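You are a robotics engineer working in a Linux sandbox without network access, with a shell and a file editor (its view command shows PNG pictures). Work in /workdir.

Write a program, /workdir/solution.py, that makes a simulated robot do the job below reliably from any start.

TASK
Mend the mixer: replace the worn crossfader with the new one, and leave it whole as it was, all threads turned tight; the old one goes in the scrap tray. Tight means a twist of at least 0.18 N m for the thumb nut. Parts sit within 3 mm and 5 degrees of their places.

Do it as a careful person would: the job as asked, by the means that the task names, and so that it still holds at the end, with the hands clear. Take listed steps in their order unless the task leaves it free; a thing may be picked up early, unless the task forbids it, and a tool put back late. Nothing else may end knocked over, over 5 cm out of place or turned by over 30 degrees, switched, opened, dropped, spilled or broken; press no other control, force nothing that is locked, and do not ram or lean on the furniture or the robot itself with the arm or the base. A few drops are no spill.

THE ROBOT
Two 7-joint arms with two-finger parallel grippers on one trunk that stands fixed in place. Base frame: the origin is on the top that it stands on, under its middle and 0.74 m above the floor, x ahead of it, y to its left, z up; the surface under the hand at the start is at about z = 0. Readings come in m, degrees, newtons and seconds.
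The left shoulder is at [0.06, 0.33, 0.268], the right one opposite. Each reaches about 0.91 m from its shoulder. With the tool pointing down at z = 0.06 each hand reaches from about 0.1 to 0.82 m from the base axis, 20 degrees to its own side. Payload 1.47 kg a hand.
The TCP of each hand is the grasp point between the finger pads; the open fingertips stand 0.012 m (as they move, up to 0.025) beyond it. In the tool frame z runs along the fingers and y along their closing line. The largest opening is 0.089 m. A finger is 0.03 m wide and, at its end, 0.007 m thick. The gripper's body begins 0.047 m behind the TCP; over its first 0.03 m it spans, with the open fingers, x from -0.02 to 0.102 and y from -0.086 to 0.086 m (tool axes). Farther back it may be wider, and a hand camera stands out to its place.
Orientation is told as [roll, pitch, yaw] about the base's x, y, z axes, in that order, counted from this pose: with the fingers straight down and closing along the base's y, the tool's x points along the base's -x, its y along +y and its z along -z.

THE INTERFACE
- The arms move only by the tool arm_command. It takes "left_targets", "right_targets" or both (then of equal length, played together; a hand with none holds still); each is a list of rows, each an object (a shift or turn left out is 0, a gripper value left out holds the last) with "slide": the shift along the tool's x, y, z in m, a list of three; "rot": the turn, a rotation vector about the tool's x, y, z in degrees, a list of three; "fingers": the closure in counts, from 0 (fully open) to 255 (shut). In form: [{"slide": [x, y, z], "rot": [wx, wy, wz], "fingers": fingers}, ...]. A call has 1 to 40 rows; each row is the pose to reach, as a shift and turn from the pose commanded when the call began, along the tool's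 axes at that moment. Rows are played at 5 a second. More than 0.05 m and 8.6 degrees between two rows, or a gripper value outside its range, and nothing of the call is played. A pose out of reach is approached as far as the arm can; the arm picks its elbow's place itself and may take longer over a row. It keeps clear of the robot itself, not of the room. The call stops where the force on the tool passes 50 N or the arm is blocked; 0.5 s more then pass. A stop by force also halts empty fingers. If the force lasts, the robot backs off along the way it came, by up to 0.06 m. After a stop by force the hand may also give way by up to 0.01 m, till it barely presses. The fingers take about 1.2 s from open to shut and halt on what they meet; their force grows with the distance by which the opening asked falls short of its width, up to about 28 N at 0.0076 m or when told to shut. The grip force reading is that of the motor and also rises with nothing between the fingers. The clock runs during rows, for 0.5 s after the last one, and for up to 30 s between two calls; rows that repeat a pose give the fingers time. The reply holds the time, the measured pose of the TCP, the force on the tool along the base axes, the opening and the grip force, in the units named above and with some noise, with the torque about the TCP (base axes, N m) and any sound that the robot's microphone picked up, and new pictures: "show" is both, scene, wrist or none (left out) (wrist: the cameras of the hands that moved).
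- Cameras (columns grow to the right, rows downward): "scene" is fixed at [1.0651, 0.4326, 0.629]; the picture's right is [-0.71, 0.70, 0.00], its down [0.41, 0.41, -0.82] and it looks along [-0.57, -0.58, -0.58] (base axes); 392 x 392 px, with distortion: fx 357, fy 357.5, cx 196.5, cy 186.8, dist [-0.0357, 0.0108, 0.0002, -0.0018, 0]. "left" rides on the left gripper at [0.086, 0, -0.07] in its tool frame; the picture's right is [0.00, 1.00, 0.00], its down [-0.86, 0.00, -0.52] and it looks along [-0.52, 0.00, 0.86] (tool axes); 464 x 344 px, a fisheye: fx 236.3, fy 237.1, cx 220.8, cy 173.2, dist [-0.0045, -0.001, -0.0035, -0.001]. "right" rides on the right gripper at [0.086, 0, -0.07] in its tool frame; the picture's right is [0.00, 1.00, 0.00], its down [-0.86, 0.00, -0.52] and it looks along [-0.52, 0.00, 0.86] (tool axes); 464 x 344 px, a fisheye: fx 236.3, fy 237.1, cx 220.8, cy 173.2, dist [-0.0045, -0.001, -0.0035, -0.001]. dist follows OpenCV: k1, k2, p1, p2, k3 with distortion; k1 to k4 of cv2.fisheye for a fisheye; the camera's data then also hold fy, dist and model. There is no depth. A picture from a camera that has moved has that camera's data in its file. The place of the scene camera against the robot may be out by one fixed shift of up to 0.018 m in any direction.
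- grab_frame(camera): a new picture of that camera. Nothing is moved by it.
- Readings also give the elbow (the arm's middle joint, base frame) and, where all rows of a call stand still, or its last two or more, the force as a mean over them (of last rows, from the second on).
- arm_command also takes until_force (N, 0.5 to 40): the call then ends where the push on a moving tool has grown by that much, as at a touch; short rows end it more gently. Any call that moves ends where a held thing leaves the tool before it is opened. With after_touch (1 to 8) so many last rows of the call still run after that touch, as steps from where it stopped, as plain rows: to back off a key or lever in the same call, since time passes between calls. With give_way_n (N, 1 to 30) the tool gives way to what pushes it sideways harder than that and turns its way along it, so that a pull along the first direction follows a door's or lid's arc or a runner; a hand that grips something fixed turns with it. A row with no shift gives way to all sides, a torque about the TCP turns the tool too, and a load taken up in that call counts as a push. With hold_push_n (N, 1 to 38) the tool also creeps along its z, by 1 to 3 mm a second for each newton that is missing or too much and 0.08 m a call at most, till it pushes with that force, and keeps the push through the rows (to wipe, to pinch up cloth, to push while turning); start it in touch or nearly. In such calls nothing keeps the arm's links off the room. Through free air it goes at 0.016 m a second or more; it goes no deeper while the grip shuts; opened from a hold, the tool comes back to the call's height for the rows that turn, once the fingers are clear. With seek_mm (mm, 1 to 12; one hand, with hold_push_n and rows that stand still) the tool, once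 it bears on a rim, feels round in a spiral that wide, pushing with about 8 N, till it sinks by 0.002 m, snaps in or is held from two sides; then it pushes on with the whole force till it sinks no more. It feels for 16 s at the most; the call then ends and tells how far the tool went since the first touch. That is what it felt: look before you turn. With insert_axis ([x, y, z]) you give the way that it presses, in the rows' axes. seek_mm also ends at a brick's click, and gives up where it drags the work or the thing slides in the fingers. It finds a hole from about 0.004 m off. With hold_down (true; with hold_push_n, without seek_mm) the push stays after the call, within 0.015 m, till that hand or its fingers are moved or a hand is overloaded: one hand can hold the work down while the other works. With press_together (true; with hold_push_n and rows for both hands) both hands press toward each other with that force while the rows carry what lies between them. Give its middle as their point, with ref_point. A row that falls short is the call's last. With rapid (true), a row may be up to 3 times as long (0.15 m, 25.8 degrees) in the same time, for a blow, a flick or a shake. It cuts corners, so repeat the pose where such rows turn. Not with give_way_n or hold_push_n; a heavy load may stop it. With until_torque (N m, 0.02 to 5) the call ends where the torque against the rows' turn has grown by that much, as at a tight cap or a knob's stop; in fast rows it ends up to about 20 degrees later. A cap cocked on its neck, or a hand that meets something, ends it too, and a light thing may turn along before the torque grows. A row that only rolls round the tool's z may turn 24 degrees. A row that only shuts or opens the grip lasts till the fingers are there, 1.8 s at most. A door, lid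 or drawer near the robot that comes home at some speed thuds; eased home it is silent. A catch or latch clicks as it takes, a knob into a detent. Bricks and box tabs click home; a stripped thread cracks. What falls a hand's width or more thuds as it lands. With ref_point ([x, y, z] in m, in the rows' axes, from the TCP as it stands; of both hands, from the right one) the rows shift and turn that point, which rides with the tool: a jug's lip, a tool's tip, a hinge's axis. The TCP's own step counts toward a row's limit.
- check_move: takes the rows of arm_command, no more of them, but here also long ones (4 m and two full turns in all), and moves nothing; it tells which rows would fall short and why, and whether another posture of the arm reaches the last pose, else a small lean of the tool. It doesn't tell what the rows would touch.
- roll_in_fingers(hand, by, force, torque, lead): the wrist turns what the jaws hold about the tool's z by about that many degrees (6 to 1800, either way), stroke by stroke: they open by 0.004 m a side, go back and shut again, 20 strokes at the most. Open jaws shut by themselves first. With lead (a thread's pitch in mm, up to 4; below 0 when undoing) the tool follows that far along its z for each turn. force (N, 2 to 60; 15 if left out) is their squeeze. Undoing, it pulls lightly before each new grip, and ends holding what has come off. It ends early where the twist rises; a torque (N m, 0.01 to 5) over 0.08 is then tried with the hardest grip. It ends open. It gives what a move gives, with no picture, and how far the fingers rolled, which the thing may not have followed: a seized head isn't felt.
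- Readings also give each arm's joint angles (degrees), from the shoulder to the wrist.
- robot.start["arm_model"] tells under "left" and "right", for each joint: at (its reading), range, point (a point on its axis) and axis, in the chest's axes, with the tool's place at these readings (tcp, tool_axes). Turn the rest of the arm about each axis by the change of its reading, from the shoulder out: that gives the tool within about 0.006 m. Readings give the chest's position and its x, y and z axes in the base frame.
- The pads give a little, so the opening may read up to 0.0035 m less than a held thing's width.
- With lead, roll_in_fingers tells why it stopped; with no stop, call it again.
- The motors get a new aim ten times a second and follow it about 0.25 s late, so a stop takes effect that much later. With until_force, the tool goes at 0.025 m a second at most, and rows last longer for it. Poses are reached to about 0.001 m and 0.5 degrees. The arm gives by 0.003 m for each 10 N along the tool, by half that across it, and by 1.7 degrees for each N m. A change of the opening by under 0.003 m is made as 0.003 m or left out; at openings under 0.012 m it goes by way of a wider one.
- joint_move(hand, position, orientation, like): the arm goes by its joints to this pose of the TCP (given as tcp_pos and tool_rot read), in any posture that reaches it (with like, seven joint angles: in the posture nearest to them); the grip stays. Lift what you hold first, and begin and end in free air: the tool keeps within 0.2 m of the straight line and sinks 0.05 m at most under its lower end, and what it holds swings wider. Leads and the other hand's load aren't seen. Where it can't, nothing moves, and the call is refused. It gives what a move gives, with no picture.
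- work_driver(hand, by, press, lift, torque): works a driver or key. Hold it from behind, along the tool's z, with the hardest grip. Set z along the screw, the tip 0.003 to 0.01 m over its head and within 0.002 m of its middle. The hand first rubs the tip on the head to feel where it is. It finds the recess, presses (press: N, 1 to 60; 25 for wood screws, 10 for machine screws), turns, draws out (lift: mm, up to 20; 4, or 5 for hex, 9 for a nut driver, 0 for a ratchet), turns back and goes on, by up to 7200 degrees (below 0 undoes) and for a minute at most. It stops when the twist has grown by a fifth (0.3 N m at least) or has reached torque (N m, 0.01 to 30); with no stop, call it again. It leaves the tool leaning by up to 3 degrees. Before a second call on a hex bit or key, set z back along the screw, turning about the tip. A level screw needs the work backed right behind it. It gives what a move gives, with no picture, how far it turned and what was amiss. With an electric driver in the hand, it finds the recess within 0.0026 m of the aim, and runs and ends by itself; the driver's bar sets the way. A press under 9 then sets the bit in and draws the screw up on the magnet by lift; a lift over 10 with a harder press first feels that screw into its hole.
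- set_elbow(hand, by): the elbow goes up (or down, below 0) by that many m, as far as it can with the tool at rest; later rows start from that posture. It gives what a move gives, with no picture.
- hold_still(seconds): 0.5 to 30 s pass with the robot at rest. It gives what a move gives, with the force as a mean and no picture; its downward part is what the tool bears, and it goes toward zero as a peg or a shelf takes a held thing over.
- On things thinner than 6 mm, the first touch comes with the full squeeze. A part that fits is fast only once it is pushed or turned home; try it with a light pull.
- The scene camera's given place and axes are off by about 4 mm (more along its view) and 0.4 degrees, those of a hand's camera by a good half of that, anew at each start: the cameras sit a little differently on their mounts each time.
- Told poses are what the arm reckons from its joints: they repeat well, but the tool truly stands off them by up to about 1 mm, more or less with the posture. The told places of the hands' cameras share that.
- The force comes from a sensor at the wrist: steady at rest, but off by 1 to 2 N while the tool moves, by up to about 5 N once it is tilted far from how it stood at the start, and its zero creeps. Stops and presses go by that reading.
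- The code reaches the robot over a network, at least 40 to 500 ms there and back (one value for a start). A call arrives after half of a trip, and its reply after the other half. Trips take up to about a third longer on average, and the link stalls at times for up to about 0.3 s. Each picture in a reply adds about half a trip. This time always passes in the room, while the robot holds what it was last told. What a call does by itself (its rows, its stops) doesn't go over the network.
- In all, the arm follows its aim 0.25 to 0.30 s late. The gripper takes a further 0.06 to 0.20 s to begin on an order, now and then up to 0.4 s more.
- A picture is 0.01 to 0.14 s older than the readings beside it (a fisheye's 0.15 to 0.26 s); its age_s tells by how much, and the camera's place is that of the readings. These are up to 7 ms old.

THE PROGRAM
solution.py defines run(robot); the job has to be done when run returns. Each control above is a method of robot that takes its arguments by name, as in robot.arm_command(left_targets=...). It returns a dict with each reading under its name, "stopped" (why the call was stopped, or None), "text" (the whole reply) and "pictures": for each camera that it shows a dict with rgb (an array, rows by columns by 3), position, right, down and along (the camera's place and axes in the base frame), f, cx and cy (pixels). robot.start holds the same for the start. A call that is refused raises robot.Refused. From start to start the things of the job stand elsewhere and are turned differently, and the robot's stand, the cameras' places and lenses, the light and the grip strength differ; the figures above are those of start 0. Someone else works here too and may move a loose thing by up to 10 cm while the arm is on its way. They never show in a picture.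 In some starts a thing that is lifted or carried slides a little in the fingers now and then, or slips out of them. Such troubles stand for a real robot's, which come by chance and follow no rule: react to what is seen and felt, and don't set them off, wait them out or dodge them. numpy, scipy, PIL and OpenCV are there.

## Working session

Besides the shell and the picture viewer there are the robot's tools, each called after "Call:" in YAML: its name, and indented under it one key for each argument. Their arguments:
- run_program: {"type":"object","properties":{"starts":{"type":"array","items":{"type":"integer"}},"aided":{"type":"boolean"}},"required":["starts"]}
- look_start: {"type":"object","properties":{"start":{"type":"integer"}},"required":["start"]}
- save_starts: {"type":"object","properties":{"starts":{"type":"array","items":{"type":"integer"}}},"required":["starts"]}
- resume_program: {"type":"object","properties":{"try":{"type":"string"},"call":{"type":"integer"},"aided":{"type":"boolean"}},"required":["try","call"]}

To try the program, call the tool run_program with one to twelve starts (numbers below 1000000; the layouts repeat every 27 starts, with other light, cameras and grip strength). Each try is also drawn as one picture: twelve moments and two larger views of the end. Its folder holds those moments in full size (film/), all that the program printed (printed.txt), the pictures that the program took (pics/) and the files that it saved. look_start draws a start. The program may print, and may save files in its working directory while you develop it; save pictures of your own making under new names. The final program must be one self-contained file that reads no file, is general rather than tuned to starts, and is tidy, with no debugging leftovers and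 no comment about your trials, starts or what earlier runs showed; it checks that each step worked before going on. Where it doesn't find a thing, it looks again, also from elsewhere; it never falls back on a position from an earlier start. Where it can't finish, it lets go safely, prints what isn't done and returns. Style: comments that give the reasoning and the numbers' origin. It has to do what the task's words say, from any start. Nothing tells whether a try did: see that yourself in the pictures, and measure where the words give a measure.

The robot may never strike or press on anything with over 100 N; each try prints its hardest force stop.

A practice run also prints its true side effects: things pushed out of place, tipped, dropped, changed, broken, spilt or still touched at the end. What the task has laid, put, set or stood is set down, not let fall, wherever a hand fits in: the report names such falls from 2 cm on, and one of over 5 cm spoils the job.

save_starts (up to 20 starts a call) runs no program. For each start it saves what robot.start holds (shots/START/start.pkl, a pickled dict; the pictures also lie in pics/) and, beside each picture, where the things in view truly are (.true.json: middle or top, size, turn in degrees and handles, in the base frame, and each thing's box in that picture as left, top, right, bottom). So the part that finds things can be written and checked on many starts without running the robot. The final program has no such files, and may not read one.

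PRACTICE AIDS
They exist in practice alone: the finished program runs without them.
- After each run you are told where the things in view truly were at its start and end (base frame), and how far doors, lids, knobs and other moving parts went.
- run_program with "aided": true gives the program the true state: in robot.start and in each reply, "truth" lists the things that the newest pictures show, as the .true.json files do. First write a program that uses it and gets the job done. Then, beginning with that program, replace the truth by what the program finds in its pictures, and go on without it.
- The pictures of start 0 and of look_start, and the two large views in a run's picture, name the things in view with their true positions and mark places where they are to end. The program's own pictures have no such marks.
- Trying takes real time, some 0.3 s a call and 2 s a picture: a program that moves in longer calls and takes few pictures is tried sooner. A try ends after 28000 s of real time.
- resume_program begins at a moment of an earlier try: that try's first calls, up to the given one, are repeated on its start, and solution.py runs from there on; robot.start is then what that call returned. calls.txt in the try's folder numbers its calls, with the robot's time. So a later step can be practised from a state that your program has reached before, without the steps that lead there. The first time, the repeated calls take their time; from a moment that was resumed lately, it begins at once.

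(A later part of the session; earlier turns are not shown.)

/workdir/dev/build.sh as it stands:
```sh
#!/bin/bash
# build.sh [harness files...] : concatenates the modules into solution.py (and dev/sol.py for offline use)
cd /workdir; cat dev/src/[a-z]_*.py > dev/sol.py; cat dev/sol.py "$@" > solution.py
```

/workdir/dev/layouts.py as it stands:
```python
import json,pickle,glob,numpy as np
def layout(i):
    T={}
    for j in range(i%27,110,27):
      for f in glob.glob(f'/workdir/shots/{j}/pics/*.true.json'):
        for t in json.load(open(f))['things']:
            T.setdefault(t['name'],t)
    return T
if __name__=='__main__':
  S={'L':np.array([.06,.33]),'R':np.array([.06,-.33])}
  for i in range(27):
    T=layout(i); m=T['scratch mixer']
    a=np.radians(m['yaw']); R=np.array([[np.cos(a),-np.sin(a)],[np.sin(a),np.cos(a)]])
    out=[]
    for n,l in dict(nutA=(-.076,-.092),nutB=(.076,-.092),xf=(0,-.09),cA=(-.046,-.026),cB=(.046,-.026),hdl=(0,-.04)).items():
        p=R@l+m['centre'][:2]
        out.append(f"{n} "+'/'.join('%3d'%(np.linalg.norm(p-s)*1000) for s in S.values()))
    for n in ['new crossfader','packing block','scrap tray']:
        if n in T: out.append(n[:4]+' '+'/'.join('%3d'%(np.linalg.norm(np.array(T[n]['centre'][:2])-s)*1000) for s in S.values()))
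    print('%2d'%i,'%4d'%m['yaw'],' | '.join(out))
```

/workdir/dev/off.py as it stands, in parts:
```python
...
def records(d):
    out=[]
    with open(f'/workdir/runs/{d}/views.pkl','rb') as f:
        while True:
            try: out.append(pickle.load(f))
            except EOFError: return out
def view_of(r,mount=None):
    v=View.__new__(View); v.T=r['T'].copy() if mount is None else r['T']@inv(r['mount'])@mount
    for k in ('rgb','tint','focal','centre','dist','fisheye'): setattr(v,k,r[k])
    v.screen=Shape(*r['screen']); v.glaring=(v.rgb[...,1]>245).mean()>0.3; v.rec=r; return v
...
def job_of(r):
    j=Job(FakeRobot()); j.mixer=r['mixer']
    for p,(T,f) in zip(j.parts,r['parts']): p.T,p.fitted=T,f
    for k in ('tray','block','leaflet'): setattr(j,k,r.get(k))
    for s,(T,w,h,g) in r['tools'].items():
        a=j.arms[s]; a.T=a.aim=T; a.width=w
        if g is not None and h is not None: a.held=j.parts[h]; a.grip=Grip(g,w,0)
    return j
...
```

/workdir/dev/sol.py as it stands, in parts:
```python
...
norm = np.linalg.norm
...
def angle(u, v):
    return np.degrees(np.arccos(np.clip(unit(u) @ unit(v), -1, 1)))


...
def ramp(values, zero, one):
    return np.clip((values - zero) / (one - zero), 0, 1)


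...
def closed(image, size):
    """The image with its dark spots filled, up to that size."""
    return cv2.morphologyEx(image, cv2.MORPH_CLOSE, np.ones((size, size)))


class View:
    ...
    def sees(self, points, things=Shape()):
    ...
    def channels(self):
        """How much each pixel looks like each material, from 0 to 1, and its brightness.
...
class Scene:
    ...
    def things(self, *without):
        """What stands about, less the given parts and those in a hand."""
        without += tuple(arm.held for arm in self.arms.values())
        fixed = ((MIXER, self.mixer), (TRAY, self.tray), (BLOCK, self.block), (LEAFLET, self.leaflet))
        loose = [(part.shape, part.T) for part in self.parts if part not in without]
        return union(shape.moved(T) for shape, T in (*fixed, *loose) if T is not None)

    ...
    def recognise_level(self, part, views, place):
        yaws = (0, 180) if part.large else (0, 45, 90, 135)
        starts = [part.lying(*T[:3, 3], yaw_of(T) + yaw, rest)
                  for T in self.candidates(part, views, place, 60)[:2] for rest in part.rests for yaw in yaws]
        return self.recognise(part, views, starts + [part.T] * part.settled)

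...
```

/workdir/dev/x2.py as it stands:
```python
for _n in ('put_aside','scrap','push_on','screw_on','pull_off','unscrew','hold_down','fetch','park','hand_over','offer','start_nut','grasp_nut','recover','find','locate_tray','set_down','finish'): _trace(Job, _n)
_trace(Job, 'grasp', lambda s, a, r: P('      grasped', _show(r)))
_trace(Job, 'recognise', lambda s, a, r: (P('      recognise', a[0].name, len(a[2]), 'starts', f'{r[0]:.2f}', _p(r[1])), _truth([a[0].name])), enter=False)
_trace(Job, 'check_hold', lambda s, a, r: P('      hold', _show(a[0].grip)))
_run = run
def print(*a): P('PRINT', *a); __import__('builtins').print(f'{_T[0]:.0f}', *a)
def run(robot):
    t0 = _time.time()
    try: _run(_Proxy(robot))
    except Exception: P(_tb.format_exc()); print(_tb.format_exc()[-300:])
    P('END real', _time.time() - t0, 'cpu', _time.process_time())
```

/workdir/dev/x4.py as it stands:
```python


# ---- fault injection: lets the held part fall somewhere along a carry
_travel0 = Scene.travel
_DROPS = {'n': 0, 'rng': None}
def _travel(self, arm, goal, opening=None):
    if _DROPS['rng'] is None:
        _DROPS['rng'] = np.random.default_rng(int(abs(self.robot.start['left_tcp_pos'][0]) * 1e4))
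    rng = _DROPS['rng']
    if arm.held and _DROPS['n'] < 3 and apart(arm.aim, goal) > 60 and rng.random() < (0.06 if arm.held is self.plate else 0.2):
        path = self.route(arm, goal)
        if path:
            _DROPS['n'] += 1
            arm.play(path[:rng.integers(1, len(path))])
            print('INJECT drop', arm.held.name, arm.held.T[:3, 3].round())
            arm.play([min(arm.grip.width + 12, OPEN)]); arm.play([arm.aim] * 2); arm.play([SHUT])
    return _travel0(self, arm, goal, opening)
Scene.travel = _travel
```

```bash
cd /workdir && cat v/t14.py dev/mock.py dev/off.py dev/lg.sh dev/sub.py; nproc
```

```text
import sys; sys.path.insert(0,'dev')
from off import *
import sol
ims=[]
for a in sys.argv[2:]:
    d,ks=a.split(':'); R=records(d); rs=[R[int(k)] for k in ks.split(',')]; j=job_of(rs[0]); V=[view_of(r) for r in rs]
    part=[p for p in j.parts if sys.argv[1] in p.name][0]; t=true(rs[0],part.name)[0]; t0=time.time()
    part.settled=False
    s0,T0=j.recognise_level(part,V,part.T[:3,3]); s,T=j.recognise_leaning(part,V,part.T[:3,3])
    print(a,'level %.2f leaning %.2f'%(s0,s),None if T is None else (T[:3,3].round(),round(yaw_of(T)),T[2,:3].round(2)),'true',t['centre'],t['yaw'],t['tilt'],'%.0fs'%(time.time()-t0))
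    for v in V: ims.append(dots(big(v,1),v,apply(T,part.outline(v,T)[:,:3]) if T is not None else np.zeros((1,3)),1,r=14))
save(ims,cols=4 if len(ims)>4 else 2)
"""Kinematic stand-in for the robot: checks the planning on every layout without the simulator."""
import sys; sys.path.insert(0,'/workdir/dev')
from off import *
import sol, traceback
class Mock:
    class Refused(Exception): pass
    def __init__(s,n):
        s.start,s.views=start_views(n); s.start=dict(s.start); s.r=dict(s.start); s.T={h:tool(s.start,h) for h in SHOULDER}; s.t=0; s.job=None; s.tz=0; s.calls=0
    def reply(s,h,stopped=None,**kw):
        T=s.T[h]; P=Posture(h,T); r=s.r
        r.update({h+'_tcp_pos':T[:3,3]/1000,h+'_tool_rot':Rotation.from_matrix((T@DOWN)[:3,:3]).as_euler('xyz',degrees=True),h+'_elbow':P.elbow/1000,h+'_joint angles':[0]*6+[P.spin*(1 if h=='left' else -1)]})
        s.calls+=1; return {**r,'stopped':stopped,**kw}
    def set_elbow(s,hand,by): return s.reply(hand)
    def arm_command(s,left_targets=None,right_targets=None,**o):
        h='left' if left_targets else 'right'; rows=left_targets or right_targets; assert len(rows)<=40
        T0=prev=s.T[h]; s.t+=.8
        for r in rows:
            T=T0@pose(np.multiply(r['slide'],1000))@turn(r['rot']); w=rotvec(inv(prev)@T)
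            assert apart(T,prev)<=50 and (norm(w)<=8.6 or (norm(w[:2])<.1 and norm(w)<=24)),(apart(T,prev),w)
            s.t+=max(.2,apart(T,prev)/25 if 'until_force' in o else 0); prev=T
            if 'fingers' in r: s.r[h+'_gripper_width']=max(OPEN*(1-r['fingers']/255),s.stop.get(h,0) if r['fingers']==255 else 0)/1000; s.t+=.6
        s.T[h]=prev; return s.reply(h,heard='snap' if 'hold_push_n' in o else None)
def trial(n,verbose=False):
    L=layout(n); rob=Mock(n); rob.stop={}; job=Job(rob); notes=[]; t0=time.time()
    def survey():
        job.leaflet=tpose(L['leaflet']); job.set_mixer(tpose(L['scratch mixer'])); job.tray=tpose(L['scrap tray'])
        job.block=sweep(rob.views,BLOCK_PATTERN,(500,0),600,6,np.arange(0,180,10),things=job.things())[0][1]
        t=L['new crossfader']; job.new.T=pose(np.multiply(t['centre'],1000)*(1,1,0)+Z*9)@turn(Z,t['yaw'])@turn(X,90)@pose(Z*-6); job.overviews=list(rob.views)
        job.find_ends(rob.views)
        for arm in job.arms.values(): arm.move(raised(arm.aim,max(380-arm.aim[2,3],0)),40); arm.move(pose(Y*(np.clip(arm.aim[1,3],-420,420)-arm.aim[1,3]))@arm.aim,40)
        job.overview(); a=job.nearest(apply(job.mixer,(*SOCKET,0))); job.calibrate(a); job.calibrate(job.other(a)); job.overviews=list(rob.views)
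    job.survey=survey; job.view=lambda *a:None
    job.find_mixer=lambda v,r,**k:(job.mixer,np.eye(4)); job.fit_mixer=lambda v,T,**k:(job.mixer,1,99,np.eye(4)); job.check_hold=lambda a:None
    job.recognise=lambda part,v,st:(1,part.T); job.locate_tray=lambda arm:job.look(arm,job.tray[:3,3],250)
    g0=job.grasp
    def grasp(arm,grip,part,T=None):
        rob.stop[arm.side]=grip.width; notes.append(f'{arm.side[0].upper()}{grip.tilt or ""}'+('e' if grip.width==76 else 'x' if grip.width==40.5 else '')); return g0(arm,grip,part,T)
    job.grasp=grasp
    def lower(arm,T,beyond,force):
        if arm.held in job.nuts and T[2,3]>70: T=raised(T,4.8)
        arm.move(T,5,until_force=3); return 0
    Arm.lower=lower
    Arm.tug=lambda arm:state['on']; Arm.bear=lambda arm,f:None; Arm.seek=lambda arm,f:setattr(arm,'heard','snap'); state={'on':False}; so=job.screw_on
    def screw_on(n): state['on']=True; so(n)
    job.screw_on=screw_on; ng=job.nut_grip
    def nut_grip(n):
        a,g=ng(n); job.nut_tilt=g.tilt; lo,hi=job.stroke(a,g,n); notes.append(f'<{hi-lo}>'); return a,g
    job.nut_grip=nut_grip
    tn=job.turn_nut
    def turn_nut(arm,grip,nut,a,b,*r,**k):
        y=tn(arm,grip,nut,a,b,*r,**k)
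        if b<a and nut.undone<0: arm.torque=Z*.4
        else: arm.torque=Z*0
        return y
    job.turn_nut=turn_nut; h0=job.hold_down
    def hold(helper,T):
        rob.stop[helper.side]=0
        h0(helper,T)
        notes.append(f'h{angle(helper.aim[:3,2],-Z):.0f}(%d,%d)'%tuple(apply(inv(job.mixer)@T,(0,0,25))[:2].round()))
    pp=job.plan_pull
    def plan_pull(part):
        r=pp(part)
        if r[2] is None and part is not job.plate: notes.append('NOHELP')
        return r
    job.plan_pull=plan_pull
    job.hold_down=hold; ho=job.hand_over
    def hand(g,u): a=ho(g,u); notes.append('@%d,%d,%d'%tuple(a.held.T[:3,3])); return a
    job.hand_over=hand
    try:
        job.survey()
        for name,step,part in job.steps(): notes.append('|'); step(part)
        job.finish(); res='ok'
    except Exception as e:
        res=f'FAIL {type(e).__name__} {e}'
        if verbose or not isinstance(e,(Trouble,GiveUp)): traceback.print_exc(limit=-4)
    print(n,res,f'{rob.t:.0f}s cpu {time.time()-t0:.0f}',' '.join(x for x in notes if x).replace(' | ','|'),flush=True)
    return job
if __name__=='__main__':
    from multiprocessing import Pool
    ns=[int(a) for a in sys.argv[1:]] or [i for i in range(27) if i!=17]
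    if len(ns)==1: trial(ns[0],True)
    else:
        with Pool(2) as p: 
            class _N:
                pass
            def f(n): trial(n)
            import os
        pid=os.fork()
        for n in ns[pid>0::2]: trial(n)
        if pid: os.wait()
import sys,pickle,glob,json,time; sys.path.insert(0,'/workdir/dev')
from sol import *
from layouts import layout
def save(ims,out='/workdir/v/a.png',cols=2):
    h=max(i.shape[0] for i in ims); w=max(i.shape[1] for i in ims)
    W=np.zeros((h*((len(ims)+cols-1)//cols),w*cols,3),np.uint8)
    for k,i in enumerate(ims):
        if i.ndim==2: i=np.dstack([np.uint8(255*np.clip(i,0,1))]*3)
        W[(k//cols)*h:(k//cols)*h+i.shape[0],(k%cols)*w:(k%cols)*w+i.shape[1]]=i
    cv2.imwrite(out,W[...,::-1])
def logs(run): return {e['tag']:e for e in pickle.load(open(f'/workdir/runs/{run}_start0/log.pkl','rb'))}
def tool(r,h): return pose(np.multiply(r[h+'_tcp_pos'],1000),Rotation.from_euler('xyz',r[h+'_tool_rot'],degrees=True).as_matrix())@DOWN
def screen(r): return union(Posture(h,tool(r,h)).shape(r[h+"_gripper_width"]*1000,np.multiply(r[h+"_elbow"],1000)) for h in SHOULDER)
def start_views(s):
    st=pickle.load(open(f'/workdir/shots/{s}/start.pkl','rb'))
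    return st,[View(p,np.eye(4),table_tint(p['rgb']),screen(st)) for p in st['pictures'].values()]
def tpose(t): return at(*np.multiply(t['centre'][:2],1000),0,t['yaw'])
def big(v,sc=2,g=.7): return cv2.resize((255*(v.rgb/255.)**g).astype(np.uint8),None,fx=sc,fy=sc,interpolation=cv2.INTER_CUBIC)
def dots(im,v,P,sc=2,col=(255,0,255),r=18):
    for u,w in v.project(np.array(P)):
        if abs(u)<2000 and abs(w)<2000: cv2.circle(im,(int((u+.5)*sc*16-8),int((w+.5)*sc*16-8)),r,col,-1,cv2.LINE_AA,4)
    return im
STARTS=sorted(int(d.split('/')[-1]) for d in glob.glob('/workdir/shots/*'))
def wrap(a,m=360): return (a+m/2)%m-m/2
def records(d):
    out=[]
    with open(f'/workdir/runs/{d}/views.pkl','rb') as f:
        while True:
            try: out.append(pickle.load(f))
            except EOFError: return out
def view_of(r,mount=None):
    v=View.__new__(View); v.T=r['T'].copy() if mount is None else r['T']@inv(r['mount'])@mount
    for k in ('rgb','tint','focal','centre','dist','fisheye'): setattr(v,k,r[k])
    v.screen=Shape(*r['screen']); v.glaring=(v.rgb[...,1]>245).mean()>0.3; v.rec=r; return v
class FakeRobot:
    class Refused(Exception): pass
    def __init__(s): s.start=pickle.load(open('/workdir/shots/0/start.pkl','rb'))
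def job_of(r):
    j=Job(FakeRobot()); j.mixer=r['mixer']
    for p,(T,f) in zip(j.parts,r['parts']): p.T,p.fitted=T,f
    for k in ('tray','block','leaflet'): setattr(j,k,r.get(k))
    for s,(T,w,h,g) in r['tools'].items():
        a=j.arms[s]; a.T=a.aim=T; a.width=w
        if g is not None and h is not None: a.held=j.parts[h]; a.grip=Grip(g,w,0)
    return j
def true(r,name): return [t for t in r['truth'] or [] if name in t['name']]
def crop(v,P,half=50,sc=3,ch=None,pts=None):
    u=v.project(np.array([P]))[0]; M=np.float32([[sc,0,sc*(half-u[0])],[0,sc,sc*(half-u[1])]])
    src=(255*(v.rgb/255.)**.7).astype(np.uint8) if ch is None else np.dstack([np.uint8(255*np.clip(v.channels[ch],0,1))]*3)
    im=cv2.warpAffine(src,M,(2*half*sc,)*2,flags=cv2.INTER_CUBIC)
    if pts is not None:
        for a,b in v.project(pts)@M[:,:2].T+M[:,2]: cv2.circle(im,(int(a*16),int(b*16)),16,(255,0,255),-1,cv2.LINE_AA,4)
    return im
#!/bin/bash
# lg.sh run from to [grep -v pattern]
awk -v a=$2 -v b=$3 '$1>=a && $1<=b' /workdir/runs/$1/log.txt | grep -v "TRUE scr\|picture\|sweep\|^ *[0-9]* ! ${4:+\\|$4}" | sed "s/; the commanded pose[^[]*//; s/'insert_axis': '', //; s/the [a-z]* tool went since the first touch/went/; s/it sank and bears again, or is held from two sides/SANK/; s/np.float64//; s/\[(.hardest press.*//; s/ up (0.00 0.00 1.00)//; s/  */ /g" | cut -c1-${W:-190}
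def sub(f,a,b,n=1):
    f='/workdir/dev/src/'+{'a':'a_geometry','b':'b_robot_model','c':'c_vision','d':'d_things','e':'e_arm','f':'f_scene','g':'g_job'}[f]+'.py'
    s=open(f).read(); assert s.count(a)==n,(f,a,s.count(a)); open(f,'w').write(s.replace(a,b))
def between(f,a,b,new):
    f='/workdir/dev/src/'+{'a':'a_geometry','b':'b_robot_model','c':'c_vision','d':'d_things','e':'e_arm','f':'f_scene','g':'g_job'}[f]+'.py'
    s=open(f).read(); i=s.index(a); j=s.index(b,i) if b else len(s); open(f,'w').write(s[:i]+new+s[j:])
2
```

```bash
cd /workdir && dev/build.sh dev/harness.py dev/x2.py && time python3 v/t14.py plate 021_start74:21,24 021_start74:23,25 021_start75:22,25 021_start75:24,26
```

```text
021_start74:21,24 level 0.19 leaning 0.84 (array([640., 201.,  90.]), 33, array([-0.  ,  0.06,  1.  ])) true [0.641, 0.2, 0.102] 33.0 3 5s
021_start74:23,25 level 0.23 leaning 0.86 (array([639., 201.,  90.]), 33, array([-0.01,  0.05,  1.  ])) true [0.641, 0.2, 0.102] 33.0 3 5s
021_start75:22,25 level 0.05 leaning 0.55 (array([689., 233.,  49.]), 124, array([-0.16,  0.38,  0.91])) true [0.691, 0.237, 0.059] 125.0 25 4s
021_start75:24,26 level 0.12 leaning 0.60 (array([689., 233.,  46.]), 125, array([-0.18,  0.39,  0.9 ])) true [0.691, 0.237, 0.059] 125.0 25 5s
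real	0m20.787s
user	0m20.899s
sys	0m0.076s
```

```bash
cd /workdir && grep -n "view \|INJECT\|recognise" runs/021_start73/log.txt | tail -40 | cut -c1-170; python3 v/t14.py "new cross" 021_start73:31,32
```

```text
664:1000       view 44 right
665:1000       recognise new crossfader 12 starts 0.42 (548.7 -327.2 21.5) yaw 53.5 up (0.00 0.00 1.00)
670:1011       view 45 left
671:1011       recognise new crossfader 0 starts 0.00 None
676:1011       recognise new crossfader 6 starts 0.00 None
682:1022       view 46 right
683:1022       recognise new crossfader 0 starts 0.00 None
688:1022       recognise new crossfader 6 starts 0.00 None
702:1029       view 47 right
703:1029       recognise new crossfader 0 starts 0.00 None
708:1029       recognise new crossfader 12 starts 0.81 (545.9 -324.2 13.0) yaw -126.3 up (0.00 1.00 0.00)
712:1034       view 48 right
713:1034       recognise new crossfader 12 starts 0.59 (545.8 -324.3 13.0) yaw 53.9 up (-0.00 1.00 0.00)
726:1039       view 49 right
727:1039       recognise new crossfader 1 starts 0.00 None
732:1039       recognise new crossfader 13 starts 0.77 (560.2 -337.3 13.0) yaw -125.7 up (0.00 1.00 0.00)
736:1047       view 50 right
737:1047       recognise new crossfader 13 starts 0.48 (560.3 -337.4 13.0) yaw 54.6 up (-0.00 -1.00 -0.00)
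741:1051       view 51 right
747:1054       view 52 right
748:1054       recognise new crossfader 1 starts 0.00 None
753:1054       recognise new crossfader 13 starts 0.73 (563.4 -318.3 13.0) yaw -124.1 up (0.00 1.00 0.00)
757:1063       view 53 right
758:1063       recognise new crossfader 13 starts 0.49 (563.5 -317.9 13.0) yaw -123.3 up (0.00 1.00 0.00)
762:1066       view 54 right
763:1066       recognise new crossfader 1 starts 0.00 None
768:1066       recognise new crossfader 13 starts 0.89 (560.9 -344.6 13.0) yaw -123.9 up (-0.00 1.00 0.00)
772:1075       view 55 right
773:1075       recognise new crossfader 13 starts 0.59 (561.1 -344.1 13.0) yaw -123.8 up (0.00 1.00 0.00)
786:1080       view 56 right
787:1080       recognise new crossfader 1 starts 0.00 None
792:1080       recognise new crossfader 13 starts 0.70 (553.6 -323.5 21.5) yaw 54.0 up (0.00 0.00 1.00)
796:1089       view 57 right
797:1089       recognise new crossfader 13 starts 0.55 (557.1 -340.5 13.0) yaw -126.0 up (0.00 1.00 0.00)
801:1093       view 58 right
807:1096       view 59 right
808:1096       recognise new crossfader 1 starts 0.93 (558.1 -343.7 13.0) yaw -125.8 up (-0.00 1.00 0.00)
813:1096       recognise new crossfader 13 starts 0.93 (558.1 -343.7 13.0) yaw -125.8 up (-0.00 1.00 0.00)
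817:1105       view 60 right
818:1105       recognise new crossfader 13 starts 0.61 (558.1 -343.7 13.0) yaw -125.6 up (0.00 1.00 0.00)
021_start73:31,32 level 0.48 leaning 1.13 (array([ 553., -330.,   30.]), -126, array([-0.02,  1.  ,  0.04])) true [0.55, -0.327, 0.031] -126.0 90 7s
```

```bash
cd /workdir && W=170 dev/lg.sh 021_start72 850 1000 | grep -v " #[0-9]* [lr] " | head -90
```

```text
 850 PRINT Trying again: the channel fader cap slipped from the fingers
 850 > push_on channel fader cap
 850 > fetch channel fader cap function
 850 > find channel fader cap left (600.9 353.4 28.3) yaw -8.5 up (0.00 0.00 -1.00)
 851 view 35 left
 851 recognise channel fader cap 0 starts 0.00 None
 851 TRUE channel fader cap (661 510 9) 80.0 0
 851 TRUE channel fader cap (604 369 9) 91.0 0
 851 recognise channel fader cap 24 starts 1.22 (603.0 368.8 8.5) yaw 91.1
 851 TRUE channel fader cap (661 510 9) 80.0 0
 851 TRUE channel fader cap (604 369 9) 91.0 0
 851 > grasp left grip(w22 (0.0 0.0 19.8) z(0.00 0.00 -1.00)) channel fader cap
 857 grasped grip(w22 (0.0 0.6 20.6) z(0.00 0.00 -1.00))
 858 > offer left (46.0 -26.0 86.5) yaw 0.0
 860 PRINT INJECT drop channel fader cap [605. 319. 110.]
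 863 > recover
 866 PRINT Trying again: the channel fader cap slipped from the fingers
 866 > push_on channel fader cap
 866 > fetch channel fader cap function
 866 > find channel fader cap left (604.8 318.5 28.1) yaw 87.6 up (0.00 0.00 -1.00)
 870 view 36 left
 870 recognise channel fader cap 0 starts 0.00 None
 870 TRUE channel fader cap (661 510 9) 80.0 0
 870 TRUE channel fader cap (627 329 7) 46.0 90
 870 recognise channel fader cap 48 starts 0.82 (628.3 326.4 7.0) yaw 42.2 up (0.00 1.00 0.00)
 870 TRUE channel fader cap (661 510 9) 80.0 0
 870 TRUE channel fader cap (627 329 7) 46.0 90
 878 view 37 left
 878 recognise channel fader cap 48 starts 0.54 (626.2 328.6 7.0) yaw 47.3 up (0.00 1.00 0.00)
 878 TRUE channel fader cap (661 510 9) 80.0 0
 878 TRUE channel fader cap (627 329 7) 46.0 90
 887 view 38 left
 890 view 39 left
 890 recognise channel fader cap 0 starts 0.00 None
 890 TRUE channel fader cap (661 510 9) 80.0 0
 890 TRUE channel fader cap (627 329 7) 46.0 90
 890 recognise channel fader cap 48 starts 0.45 (624.0 328.7 8.5) yaw 127.1 up (0.00 0.00 -1.00)
 890 TRUE channel fader cap (661 510 9) 80.0 0
 890 TRUE channel fader cap (627 329 7) 46.0 90
 899 view 40 left
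 899 recognise channel fader cap 48 starts 0.43 (628.4 328.4 7.0) yaw 42.5 up (0.00 1.00 0.00)
 899 TRUE channel fader cap (661 510 9) 80.0 0
 899 TRUE channel fader cap (627 329 7) 46.0 90
 907 view 41 left
 907 recognise channel fader cap 0 starts 0.00 None
 907 TRUE channel fader cap (661 510 9) 80.0 0
 907 TRUE channel fader cap (627 329 7) 46.0 90
 907 recognise channel fader cap 48 starts 0.42 (542.6 150.3 83.5) yaw -2.3 up (0.00 0.00 -1.00)
 907 TRUE channel fader cap (661 510 9) 80.0 0
 907 TRUE channel fader cap (627 329 7) 46.0 90
 915 view 42 left
 915 recognise channel fader cap 48 starts 0.33 (590.2 178.1 82.0) yaw 146.6 up (0.00 1.00 0.00)
 915 TRUE channel fader cap (661 510 9) 80.0 0
 915 TRUE channel fader cap (627 329 7) 46.0 90
 924 view 43 left
 924 recognise channel fader cap 0 starts 0.00 None
 924 TRUE channel fader cap (661 510 9) 80.0 0
 924 TRUE channel fader cap (627 329 7) 46.0 90
 924 recognise channel fader cap 48 starts 0.00 None
 924 TRUE channel fader cap (661 510 9) 80.0 0
 924 TRUE channel fader cap (627 329 7) 46.0 90
 924 > overview
 933 view 44 left
 937 view 45 right
 937 view 46 scene
 944 view 47 left
 944 recognise channel fader cap 0 starts 0.00 None
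 944 TRUE channel fader cap (661 510 9) 80.0 0
 944 recognise channel fader cap 48 starts 0.47 (494.1 129.8 86.0) yaw -53.9 up (1.00 0.00 -0.00)
 944 TRUE channel fader cap (661 510 9) 80.0 0
 952 view 48 left
 952 recognise channel fader cap 48 starts 0.29 (492.9 131.5 86.0) yaw 52.3 up (-1.00 0.00 0.00)
 952 TRUE channel fader cap (661 510 9) 80.0 0
 961 view 49 left
 961 recognise channel fader cap 0 starts 0.00 None
 961 TRUE channel fader cap (661 510 9) 80.0 0
 961 recognise channel fader cap 48 starts 0.66 (485.2 155.9 82.0) yaw -8.7 up (-0.00 1.00 0.00)
 961 TRUE channel fader cap (661 510 9) 80.0 0
 969 view 50 left
 969 recognise channel fader cap 48 starts 0.36 (486.4 157.1 83.5) yaw -9.5 up (0.00 0.00 -1.00)
 969 TRUE channel fader cap (661 510 9) 80.0 0
 982 view 51 right
 982 recognise channel fader cap 0 starts 0.00 None
 982 TRUE channel fader cap (661 510 9) 80.0 0
 982 recognise channel fader cap 48 starts 0.88 (569.7 -145.6 11.0) yaw 1.4 up (0.00 1.00 0.00)
 982 TRUE channel fader cap (661 510 9) 80.0 0
 986 view 52 right
 986 recognise channel fader cap 48 starts 0.48 (570.4 -143.3 11.0) yaw 3.5 up (0.00 1.00 0.00)
 986 TRUE channel fader cap (661 510 9) 80.0 0
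 986 > recover
```

```bash
cd /workdir && cat v/t8.py; python3 v/t8.py "channel fader cap" 021_start72:36,37,39,40
```

```text
import sys; sys.path.insert(0,'/workdir/dev')
from off import *
ims=[]
name=sys.argv[1]
for a in sys.argv[2:]:
    d,ks=a.split(':'); R=records(d)
    for k in ks.split(','):
        r=R[int(k)]; v=view_of(r); t=true(r,name)[0]; P=np.multiply(t['centre'],1000); j=job_of(r); part=[p for p in j.parts if p.name==t['name']][0]
        h=75 if part.half[0]>20 else 37
        ims+=[crop(v,P,h,150//h),crop(v,P,h,150//h,ch=part.colour)]
save(ims,cols=4)
```

View /workdir/v/a.png

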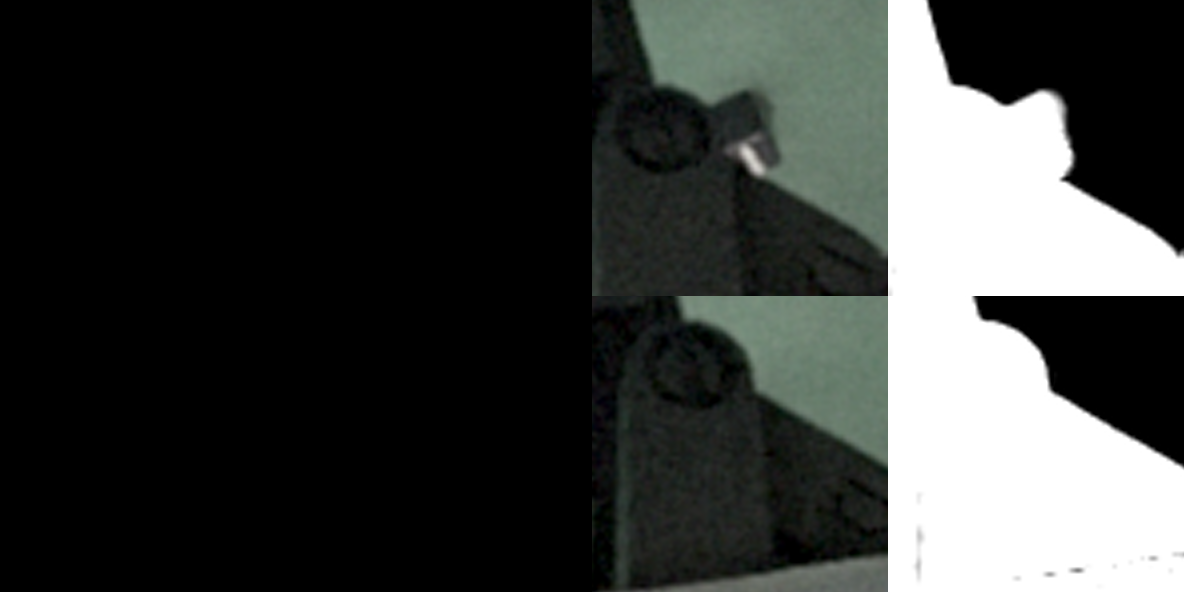

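```bash
cd /workdir && sed -i 's/t=true(r,name)\[0\]/t=true(r,name)[int(__import__("os").environ.get("K",0))]/' v/t8.py && K=-1 python3 v/t8.py "channel fader cap" 021_start72:36,37,39,40
```

```text
(no output)
```

View /workdir/v/a.png

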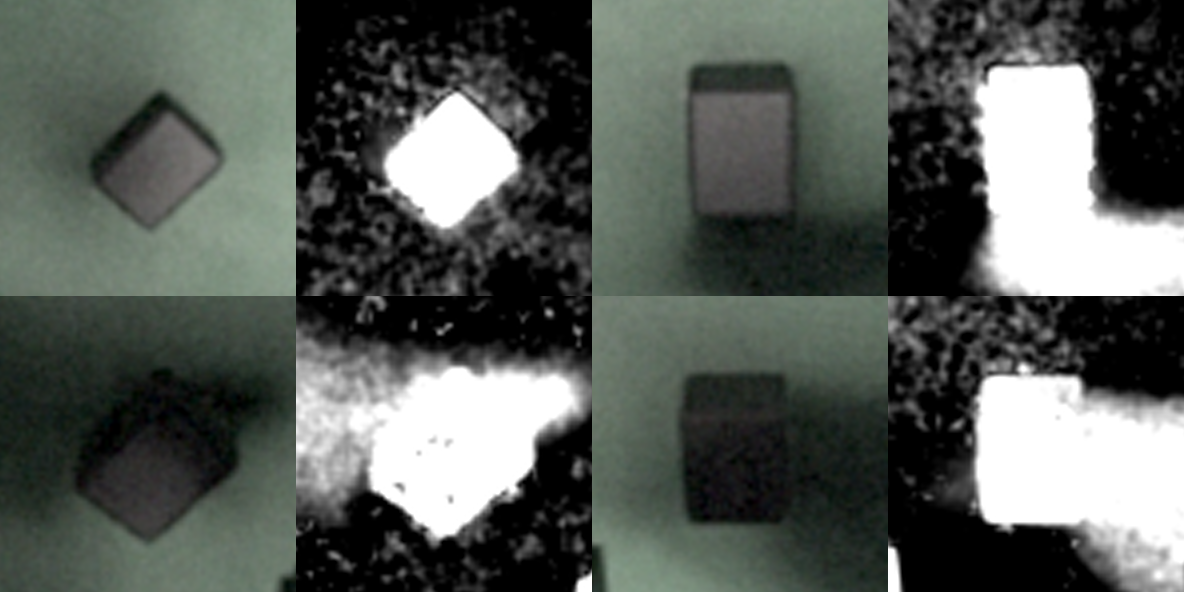

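```bash
cd /workdir && cat v/t13.py; ls runs | wc -l
```

```text
"""single-view recognition from scratch for caps, nuts, plate, worn fader"""
import sys,os; sys.path.insert(0,'/workdir/dev')
from off import *
import sol
exec(os.environ.get('X',''))
rng=np.random.default_rng(0); res={}; bad=[]
for d in sorted(os.listdir('runs')):
    if d<'017' or not os.path.exists(f'runs/{d}/views.pkl'): continue
    for k,r in enumerate(records(d)):
        if not r['fisheye'] or np.allclose(r['mount'],np.eye(4)) or r.get('leaflet') is None: continue
        v=view_of(r); j=job_of(r)
        if any(a.held for a in j.arms.values()): continue
        for t in r['truth'] or []:
            ps=[p for p in j.parts if p.name==t['name'] and p is not j.new and p.T is not None and any(a in p.name for a in sys.argv[1:])]
            if not ps or 'centre' not in t: continue
            P=np.multiply(t['centre'],1000); dd=v.T[:3,3]-P; part=min(ps,key=lambda p:norm(p.T[:3,3]-P))
            if part.fitted or P[2]>40 or not (v.sees(P[None],j.things(part))[0] and norm(dd)<part.distance+50 and 17<angle(dd,Z)<42): continue
            place=P+np.r_[rng.normal(0,8,2),0]
            yaws = (0, 180) if part.half[0] > 20 else (0, 45, 90, 135)
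            starts=[part.lying(*T[:3,3],yaw_of(T)+yaw,rest) for T in j.candidates(part,[v],place,60)[:2] for rest in part.rests for yaw in yaws]
            s,T=j.recognise(part,[v],starts)
            e=99 if T is None else norm((apply(T,Z*6*(part is j.worn))-P)[:2])
            up=0 if T is None else T[2,:3]@part.T[2,:3]
            res.setdefault(part.name,[]).append((s,e,up))
            if e>3 or s<part.sure or up<.9:
                if e>3 or up<.9: bad.append(crop(v,P,35 if part.half[0]<20 else 140,4 if part.half[0]<20 else 1))
                print(d,k,part.name,'score %.2f err %.1f up %.1f'%(s,e,up),'settled' if norm(part.T[:2,3]-P[:2])<4 else 'moved',t['tilt'])
for n,a in res.items(): a=np.array(a); print(n,len(a),'median',np.median(a,0).round(2),'bad',((a[:,1]>3)|(a[:,2]<.9)).sum())
if bad: save(bad[:20],cols=5)
61
```

```bash
cd /workdir && cat > v/t15.py <<'EOF'
"""black caps: from-scratch recognition for variants of the channel"""
import sys,os; sys.path.insert(0,'/workdir/dev')
from off import *
import sol
cases=[]
for d in sorted(os.listdir('runs')):
    if d<'016' or not os.path.exists(f'runs/{d}/views.pkl'): continue
    for k,r in enumerate(records(d)):
        if not r['fisheye'] or np.allclose(r['mount'],np.eye(4)) or r.get('leaflet') is None: continue
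        v=view_of(r); j=job_of(r)
        if any(a.held for a in j.arms.values()): continue
        for t in r['truth'] or []:
            if t['name']!='channel fader cap' or 'centre' not in t: continue
            P=np.multiply(t['centre'],1000); dd=v.T[:3,3]-P; part=min(j.caps[1:],key=lambda p:norm(p.T[:3,3]-P))
            if part.fitted or not (v.sees(P[None],j.things(part))[0] and norm(dd)<part.distance+50 and 17<angle(dd,Z)<42): continue
            cases.append((d,k,r,t,j.parts.index(part)))
print(len(cases))
def black(v,kind):
    f = cv2.GaussianBlur(v.rgb.astype(np.float32), (0, 0), 0.7) + 4
    c=v.channels; shade,table,plain=c['shade'],c['table'],c['plain']
    sa,ta=closed(shade,55),closed(table,55)
    if kind==0: return c['black']
    if kind==1: return np.clip(0.5*ramp(sa-shade,0.3,1.6)+0.6*plain*ta+0.5*ramp(sa-shade,0.35,0.95)*(1-ta),0,1)
    if kind==2: return np.maximum(ramp(sa-shade,0.35,0.95)*(1-0.6*table),plain*ta)
    if kind==3: return np.maximum(ramp(sa-shade,0.35,0.95)*(1-0.5*table),ramp(1-table,0,1)*ta*ramp(sa-shade,-.2,.1))
    if kind==4: return np.maximum(ramp(sa-shade,0.3,1.5)*(1-0.4*table),plain*ta)
for kind in map(int,sys.argv[1:]):
    rng=np.random.default_rng(0); res=[]; t0=time.time()
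    for d,k,r,t,i in cases:
        v=view_of(r); j=job_of(r); part=j.parts[i]; part.settled=False; P=np.multiply(t['centre'],1000)
        v.channels['black']=black(v,kind).astype(np.float32)
        s,T=j.recognise_level(part,[v],P+np.r_[rng.normal(0,8,2),0])
        e=99 if T is None else norm((T[:3,3]-P)[:2]); tilt=999 if T is None else angle(T[:3,2],Z)
        ok=e<2.5 and abs(tilt-t['tilt'])<30
        res.append((s,e,ok))
        if not ok or s<0.7: print('  ',d,k,'score %.2f err %.1f tilt %.0f true %s z %.0f'%(s,e,tilt,t['tilt'],P[2]))
    a=np.array(res); print('kind',kind,'ok',int(a[:,2].sum()),'of',len(a),'median',np.median(a,0).round(2),'p10 score %.2f'%np.percentile(a[:,0],10),'%.0fs'%(time.time()-t0),flush=True)
EOF
(OMP_NUM_THREADS=1 python3 v/t15.py 0 1 > v/o1.txt &  OMP_NUM_THREADS=1 python3 v/t15.py 2 4 > v/o2.txt; wait); cat v/o1.txt v/o2.txt
```

```text
65
   020_start45 32 score 0.67 err 0.7 tilt 90 true 0 z 9
   020_start47 33 score 0.34 err 8.0 tilt 90 true 0 z 9
   020_start67 38 score 0.58 err 4.8 tilt 90 true 0 z 9
   021_start72 36 score 0.97 err 2.9 tilt 90 true 90 z 7
   021_start72 37 score 0.63 err 1.0 tilt 90 true 90 z 7
   021_start72 39 score 0.55 err 1.9 tilt 90 true 90 z 7
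   021_start72 40 score 0.66 err 1.5 tilt 90 true 90 z 7
   021_start72 54 score 0.68 err 2.9 tilt 90 true 90 z 7
   021_start72 56 score 0.58 err 1.5 tilt 180 true 90 z 7
   021_start72 59 score 0.45 err 19.0 tilt 180 true 90 z 7
kind 0 ok 58 of 65 median [1.14 0.99 1.  ] p10 score 0.66 67s
   016_start32 38 score 0.85 err 1.6 tilt 90 true 0 z 9
   016_start51 29 score 0.53 err 2.1 tilt 90 true 0 z 9
   016_start54 35 score 0.53 err 2.1 tilt 90 true 0 z 9
   016_start54 37 score 0.93 err 3.4 tilt 0 true 0 z 9
   020_start37 36 score 0.58 err 2.6 tilt 90 true 0 z 9
   020_start47 23 score 0.70 err 1.9 tilt 90 true 0 z 9
   020_start47 33 score 0.96 err 1.9 tilt 90 true 0 z 9
   020_start51 33 score 0.63 err 2.8 tilt 90 true 0 z 9
   020_start52 38 score 0.58 err 7.6 tilt 90 true 0 z 9
   020_start60 37 score 0.71 err 2.0 tilt 90 true 0 z 9
   020_start63 32 score 0.61 err 2.7 tilt 0 true 0 z 9
   020_start67 40 score 1.01 err 3.6 tilt 90 true 0 z 9
   021_start72 36 score 0.79 err 3.6 tilt 180 true 90 z 7
   021_start72 39 score 0.58 err 2.3 tilt 180 true 90 z 7
   021_start72 53 score 0.79 err 3.2 tilt 180 true 90 z 7
   021_start72 54 score 0.58 err 1.0 tilt 90 true 90 z 7
   021_start72 56 score 0.63 err 1.2 tilt 90 true 90 z 7
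   021_start72 59 score 0.83 err 6.8 tilt 90 true 0 z 9
   021_start72 59 score 0.00 err 99.0 tilt 999 true 90 z 7
kind 1 ok 48 of 65 median [0.96 1.28 1.  ] p10 score 0.59 47s
65
   020_start30 38 score 0.47 err 3.6 tilt 180 true 0 z 9
   020_start45 32 score 0.65 err 0.7 tilt 0 true 0 z 9
   020_start47 23 score 0.74 err 0.4 tilt 90 true 0 z 9
   020_start47 33 score 1.01 err 2.6 tilt 90 true 0 z 9
   020_start51 31 score 0.91 err 3.0 tilt 90 true 0 z 9
   020_start67 38 score 0.53 err 2.5 tilt 90 true 0 z 9
   021_start72 36 score 0.82 err 3.5 tilt 90 true 90 z 7
   021_start72 37 score 0.66 err 1.9 tilt 90 true 90 z 7
   021_start72 39 score 0.63 err 1.8 tilt 90 true 90 z 7
   021_start72 40 score 0.64 err 25.4 tilt 90 true 90 z 7
   021_start72 53 score 0.79 err 3.1 tilt 90 true 90 z 7
   021_start72 54 score 0.68 err 1.0 tilt 90 true 90 z 7
   021_start72 56 score 0.55 err 1.6 tilt 90 true 90 z 7
   021_start72 58 score 0.82 err 2.2 tilt 180 true 90 z 7
   021_start72 59 score 0.69 err 5.7 tilt 90 true 90 z 7
kind 2 ok 55 of 65 median [1.04 1.11 1.  ] p10 score 0.67 71s
   016_start31 43 score 0.92 err 2.7 tilt 90 true 0 z 9
   020_start30 38 score 0.58 err 7.0 tilt 90 true 0 z 9
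   020_start47 23 score 0.76 err 2.0 tilt 90 true 0 z 9
   020_start51 31 score 0.91 err 5.6 tilt 0 true 0 z 9
   020_start63 32 score 0.74 err 2.6 tilt 0 true 0 z 9
   021_start72 36 score 0.84 err 3.6 tilt 90 true 90 z 7
   021_start72 40 score 0.63 err 3.3 tilt 180 true 90 z 7
   021_start72 53 score 0.76 err 3.3 tilt 90 true 90 z 7
   021_start72 54 score 0.68 err 1.1 tilt 90 true 90 z 7
   021_start72 56 score 0.55 err 1.3 tilt 90 true 90 z 7
   021_start72 58 score 0.82 err 2.1 tilt 180 true 90 z 7
kind 4 ok 56 of 65 median [1.04 1.13 1.  ] p10 score 0.73 63s
```

```bash
cd /workdir && sed -i 's/job.recognise=lambda part,v,st:(1,part.T)/job.recognise=lambda part,v,st,*a:(1,part.T)/' dev/mock.py && (time OMP_NUM_THREADS=1 timeout 570 python3 dev/mock.py) 2>&1 | cut -c1-220
```

```text
1 ok 822s cpu 29 | h20(0,25) L|h35(0,55) L|L|<270> L|<270> L|L|h20(0,25) L|Re L @389,-280,90|L|<270> L|<270> L|L|L|L
0 ok 875s cpu 33 | h20(0,25) L|h35(0,55) L|h35(0,55) L|<270> L|<270> L|L|h20(0,25) L Re @460,-210,90|Re L @460,-210,89|L|<270> L|<270> L|L|L|L
3 ok 931s cpu 31 | h20(-28,25) L|h35(-28,55) R|h35(85,55) L|<270> R|<270> L|L|h20(-28,25) L|R32x Re L @389,-280,89|L|<270> R|<270> L|L|R|L
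2 ok 813s cpu 30 | h65(-40,-120) L|h35(-28,55) L|L|<270> L|<270> L|L|h20(-85,25) L|Re L @459,-209,89|L|<270> L|<270> L|L|L|L
5 ok 862s cpu 39 | h20(28,25) L|h35(28,25) L|h35(85,55) L|<270> L|<270> L|L|h20(28,25) L|R8x R8e L @669,-70,90|L|<270> L|<270> L|L|L|L
4 ok 1096s cpu 39 | h20(-28,25) L8|h35(0,55) L8|L|<80> L24|<270> L|L|h20(-28,25) L8 Re @460,-279,90|Re L8 @460,-279,89|L|<80> L24|<270> L|L|L-8|L-8
6 ok 858s cpu 32 | h20(-28,25) L|h35(-28,55) L|L|<270> R|<270> L|L|h20(-28,25) L|R16e L @459,280,89|L|<270> R|<270> L|L|L|L
7 ok 1081s cpu 36 | h20(0,25) L|h35(-85,55) L|h35(0,55) L|<110> L24|<270> L|L|h20(0,25) L Re @460,-210,90|R8e L @459,-280,90|L|<110> L24|<270> L|L|L|L
8 ok 814s cpu 36 | h20(-28,25) L|h35(0,55) L|L|<270> L|<270> L|L|h20(-28,25) L|R16e L @459,-280,90|L|<270> L|<270> L|L|L|L
9 ok 1050s cpu 43 | h20(-28,25) L8|h35(-85,55) L|h20(0,55) L|<120> L16|<270> L|L|h20(-28,25) L8|R8e L8 @530,279,90|L|<120> L16|<270> L|L|L|L-8
10 ok 1055s cpu 43 | h20(28,25) R|R|h35(28,55) R|<270> R|<120> R24|R|h20(28,25) R|R8e Le R @459,279,179|R|<270> R|<120> R24|R|R|R
11 ok 857s cpu 38 | h20(-85,25) L|h35(-85,55) L|h35(0,55) L|<270> L|<270> L|L|h20(-85,25) L|R8e L @460,-279,89|L|<270> L|<270> L|L|L|L
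12 ok 887s cpu 30 | h20(-28,25) L|h35(-28,55) L|L|<270> R|<270> L|L|h20(-28,25) L|R16x R8e L @529,280,90|L|<270> R|<270> L|L|L|L
13 ok 852s cpu 33 | h35(-28,25) L|h65(-85,-55) L|h35(0,55) L|<270> L|<270> L|L|h20(-85,25) L|R8e L @669,-139,90|L|<270> L|<270> L|L|L|L
14 ok 807s cpu 32 | h20(-28,25) L|h35(0,55) L|L|<270> L|<270> L|L|h20(28,25) L|R8e L @669,0,90|L|<270> L|<270> L|L|L|L
15 ok 904s cpu 38 | h20(-28,25) L|h35(-28,55) L|L|<270> R|<270> L|L|h20(-28,25) L|R16x Re L @389,-279,90|L|<270> R|<270> L|L|L|L
16 ok 819s cpu 28 | h65(-40,-120) L|L|L|<270> L|<270> L|L|h50(28,25) L|Re L @459,-210,90|L|<270> L|<270> L|L|R|L
18 ok 830s cpu 36 | h20(-28,25) L|h35(-28,55) L|L|<270> L|<270> L|L|h20(-28,25) L|Le R24 @460,280,240|L|<270> L|<270> L|L|L|L
19 ok 1164s cpu 35 | h20(0,25) L|h50(-28,25) R|h35(0,55) L|<120> R24|<270> L|R|h20(0,25) L Re @390,-280,89|Re L @390,-279,89|R|<120> R24|<270> L|L|R|L
20 ok 966s cpu 32 | h65(-40,-120) L|L|L|<270> L|<140> L16|L|h50(0,25) L|Le R16 @250,70,319|L|<270> L|<140> L16|L|L|L
21 ok 902s cpu 37 | h20(-28,25) L|h50(-28,25) L|L|<270> R|<270> L|L|h20(-85,25) L|R8x Re L @390,-280,89|L|<270> R|<270> L|L|L|L
23 ok 824s cpu 30 | h20(28,25) L|h35(0,55) L|L|<270> L|<270> L|L|h20(28,25) L|R16e L @459,-279,89|L|<270> L|<270> L|L|L|L
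22 ok 876s cpu 54 | h20(-28,25) L|h35(-28,55) L|L|<270> R|<270> L|L|h20(-28,25) L|R16x Re L @460,-209,89|L|<270> R|<270> L|L|L|L
24 ok 998s cpu 25 | h65(-40,-120) L|L|L|<270> L|<130> L24|L|h35(-85,25) L|Rx R8e L @460,280,89|L|<270> L|<130> L24|L|L|L
25 ok 1112s cpu 39 | h65(40,-120) L|h50(-40,-120) R|h50(40,-120) L|<270> L|<150> R-8|L|h20(28,25) R|L-32x L8e R @389,210,129|L|<270> L|<150> R-8|L|L|L
26 ok 800s cpu 32 | h65(-40,-120) L|L|L|<270> L|<270> L|L|h50(28,25) L|R16e L @459,-279,90|L|<270> L|<270> L|L|L|L

real	7m48.708s
user	12m34.885s
sys	0m2.081s
```

```bash
cd /workdir && dev/build.sh dev/harness.py dev/x2.py dev/x4.py
```

```text
(no output)
```

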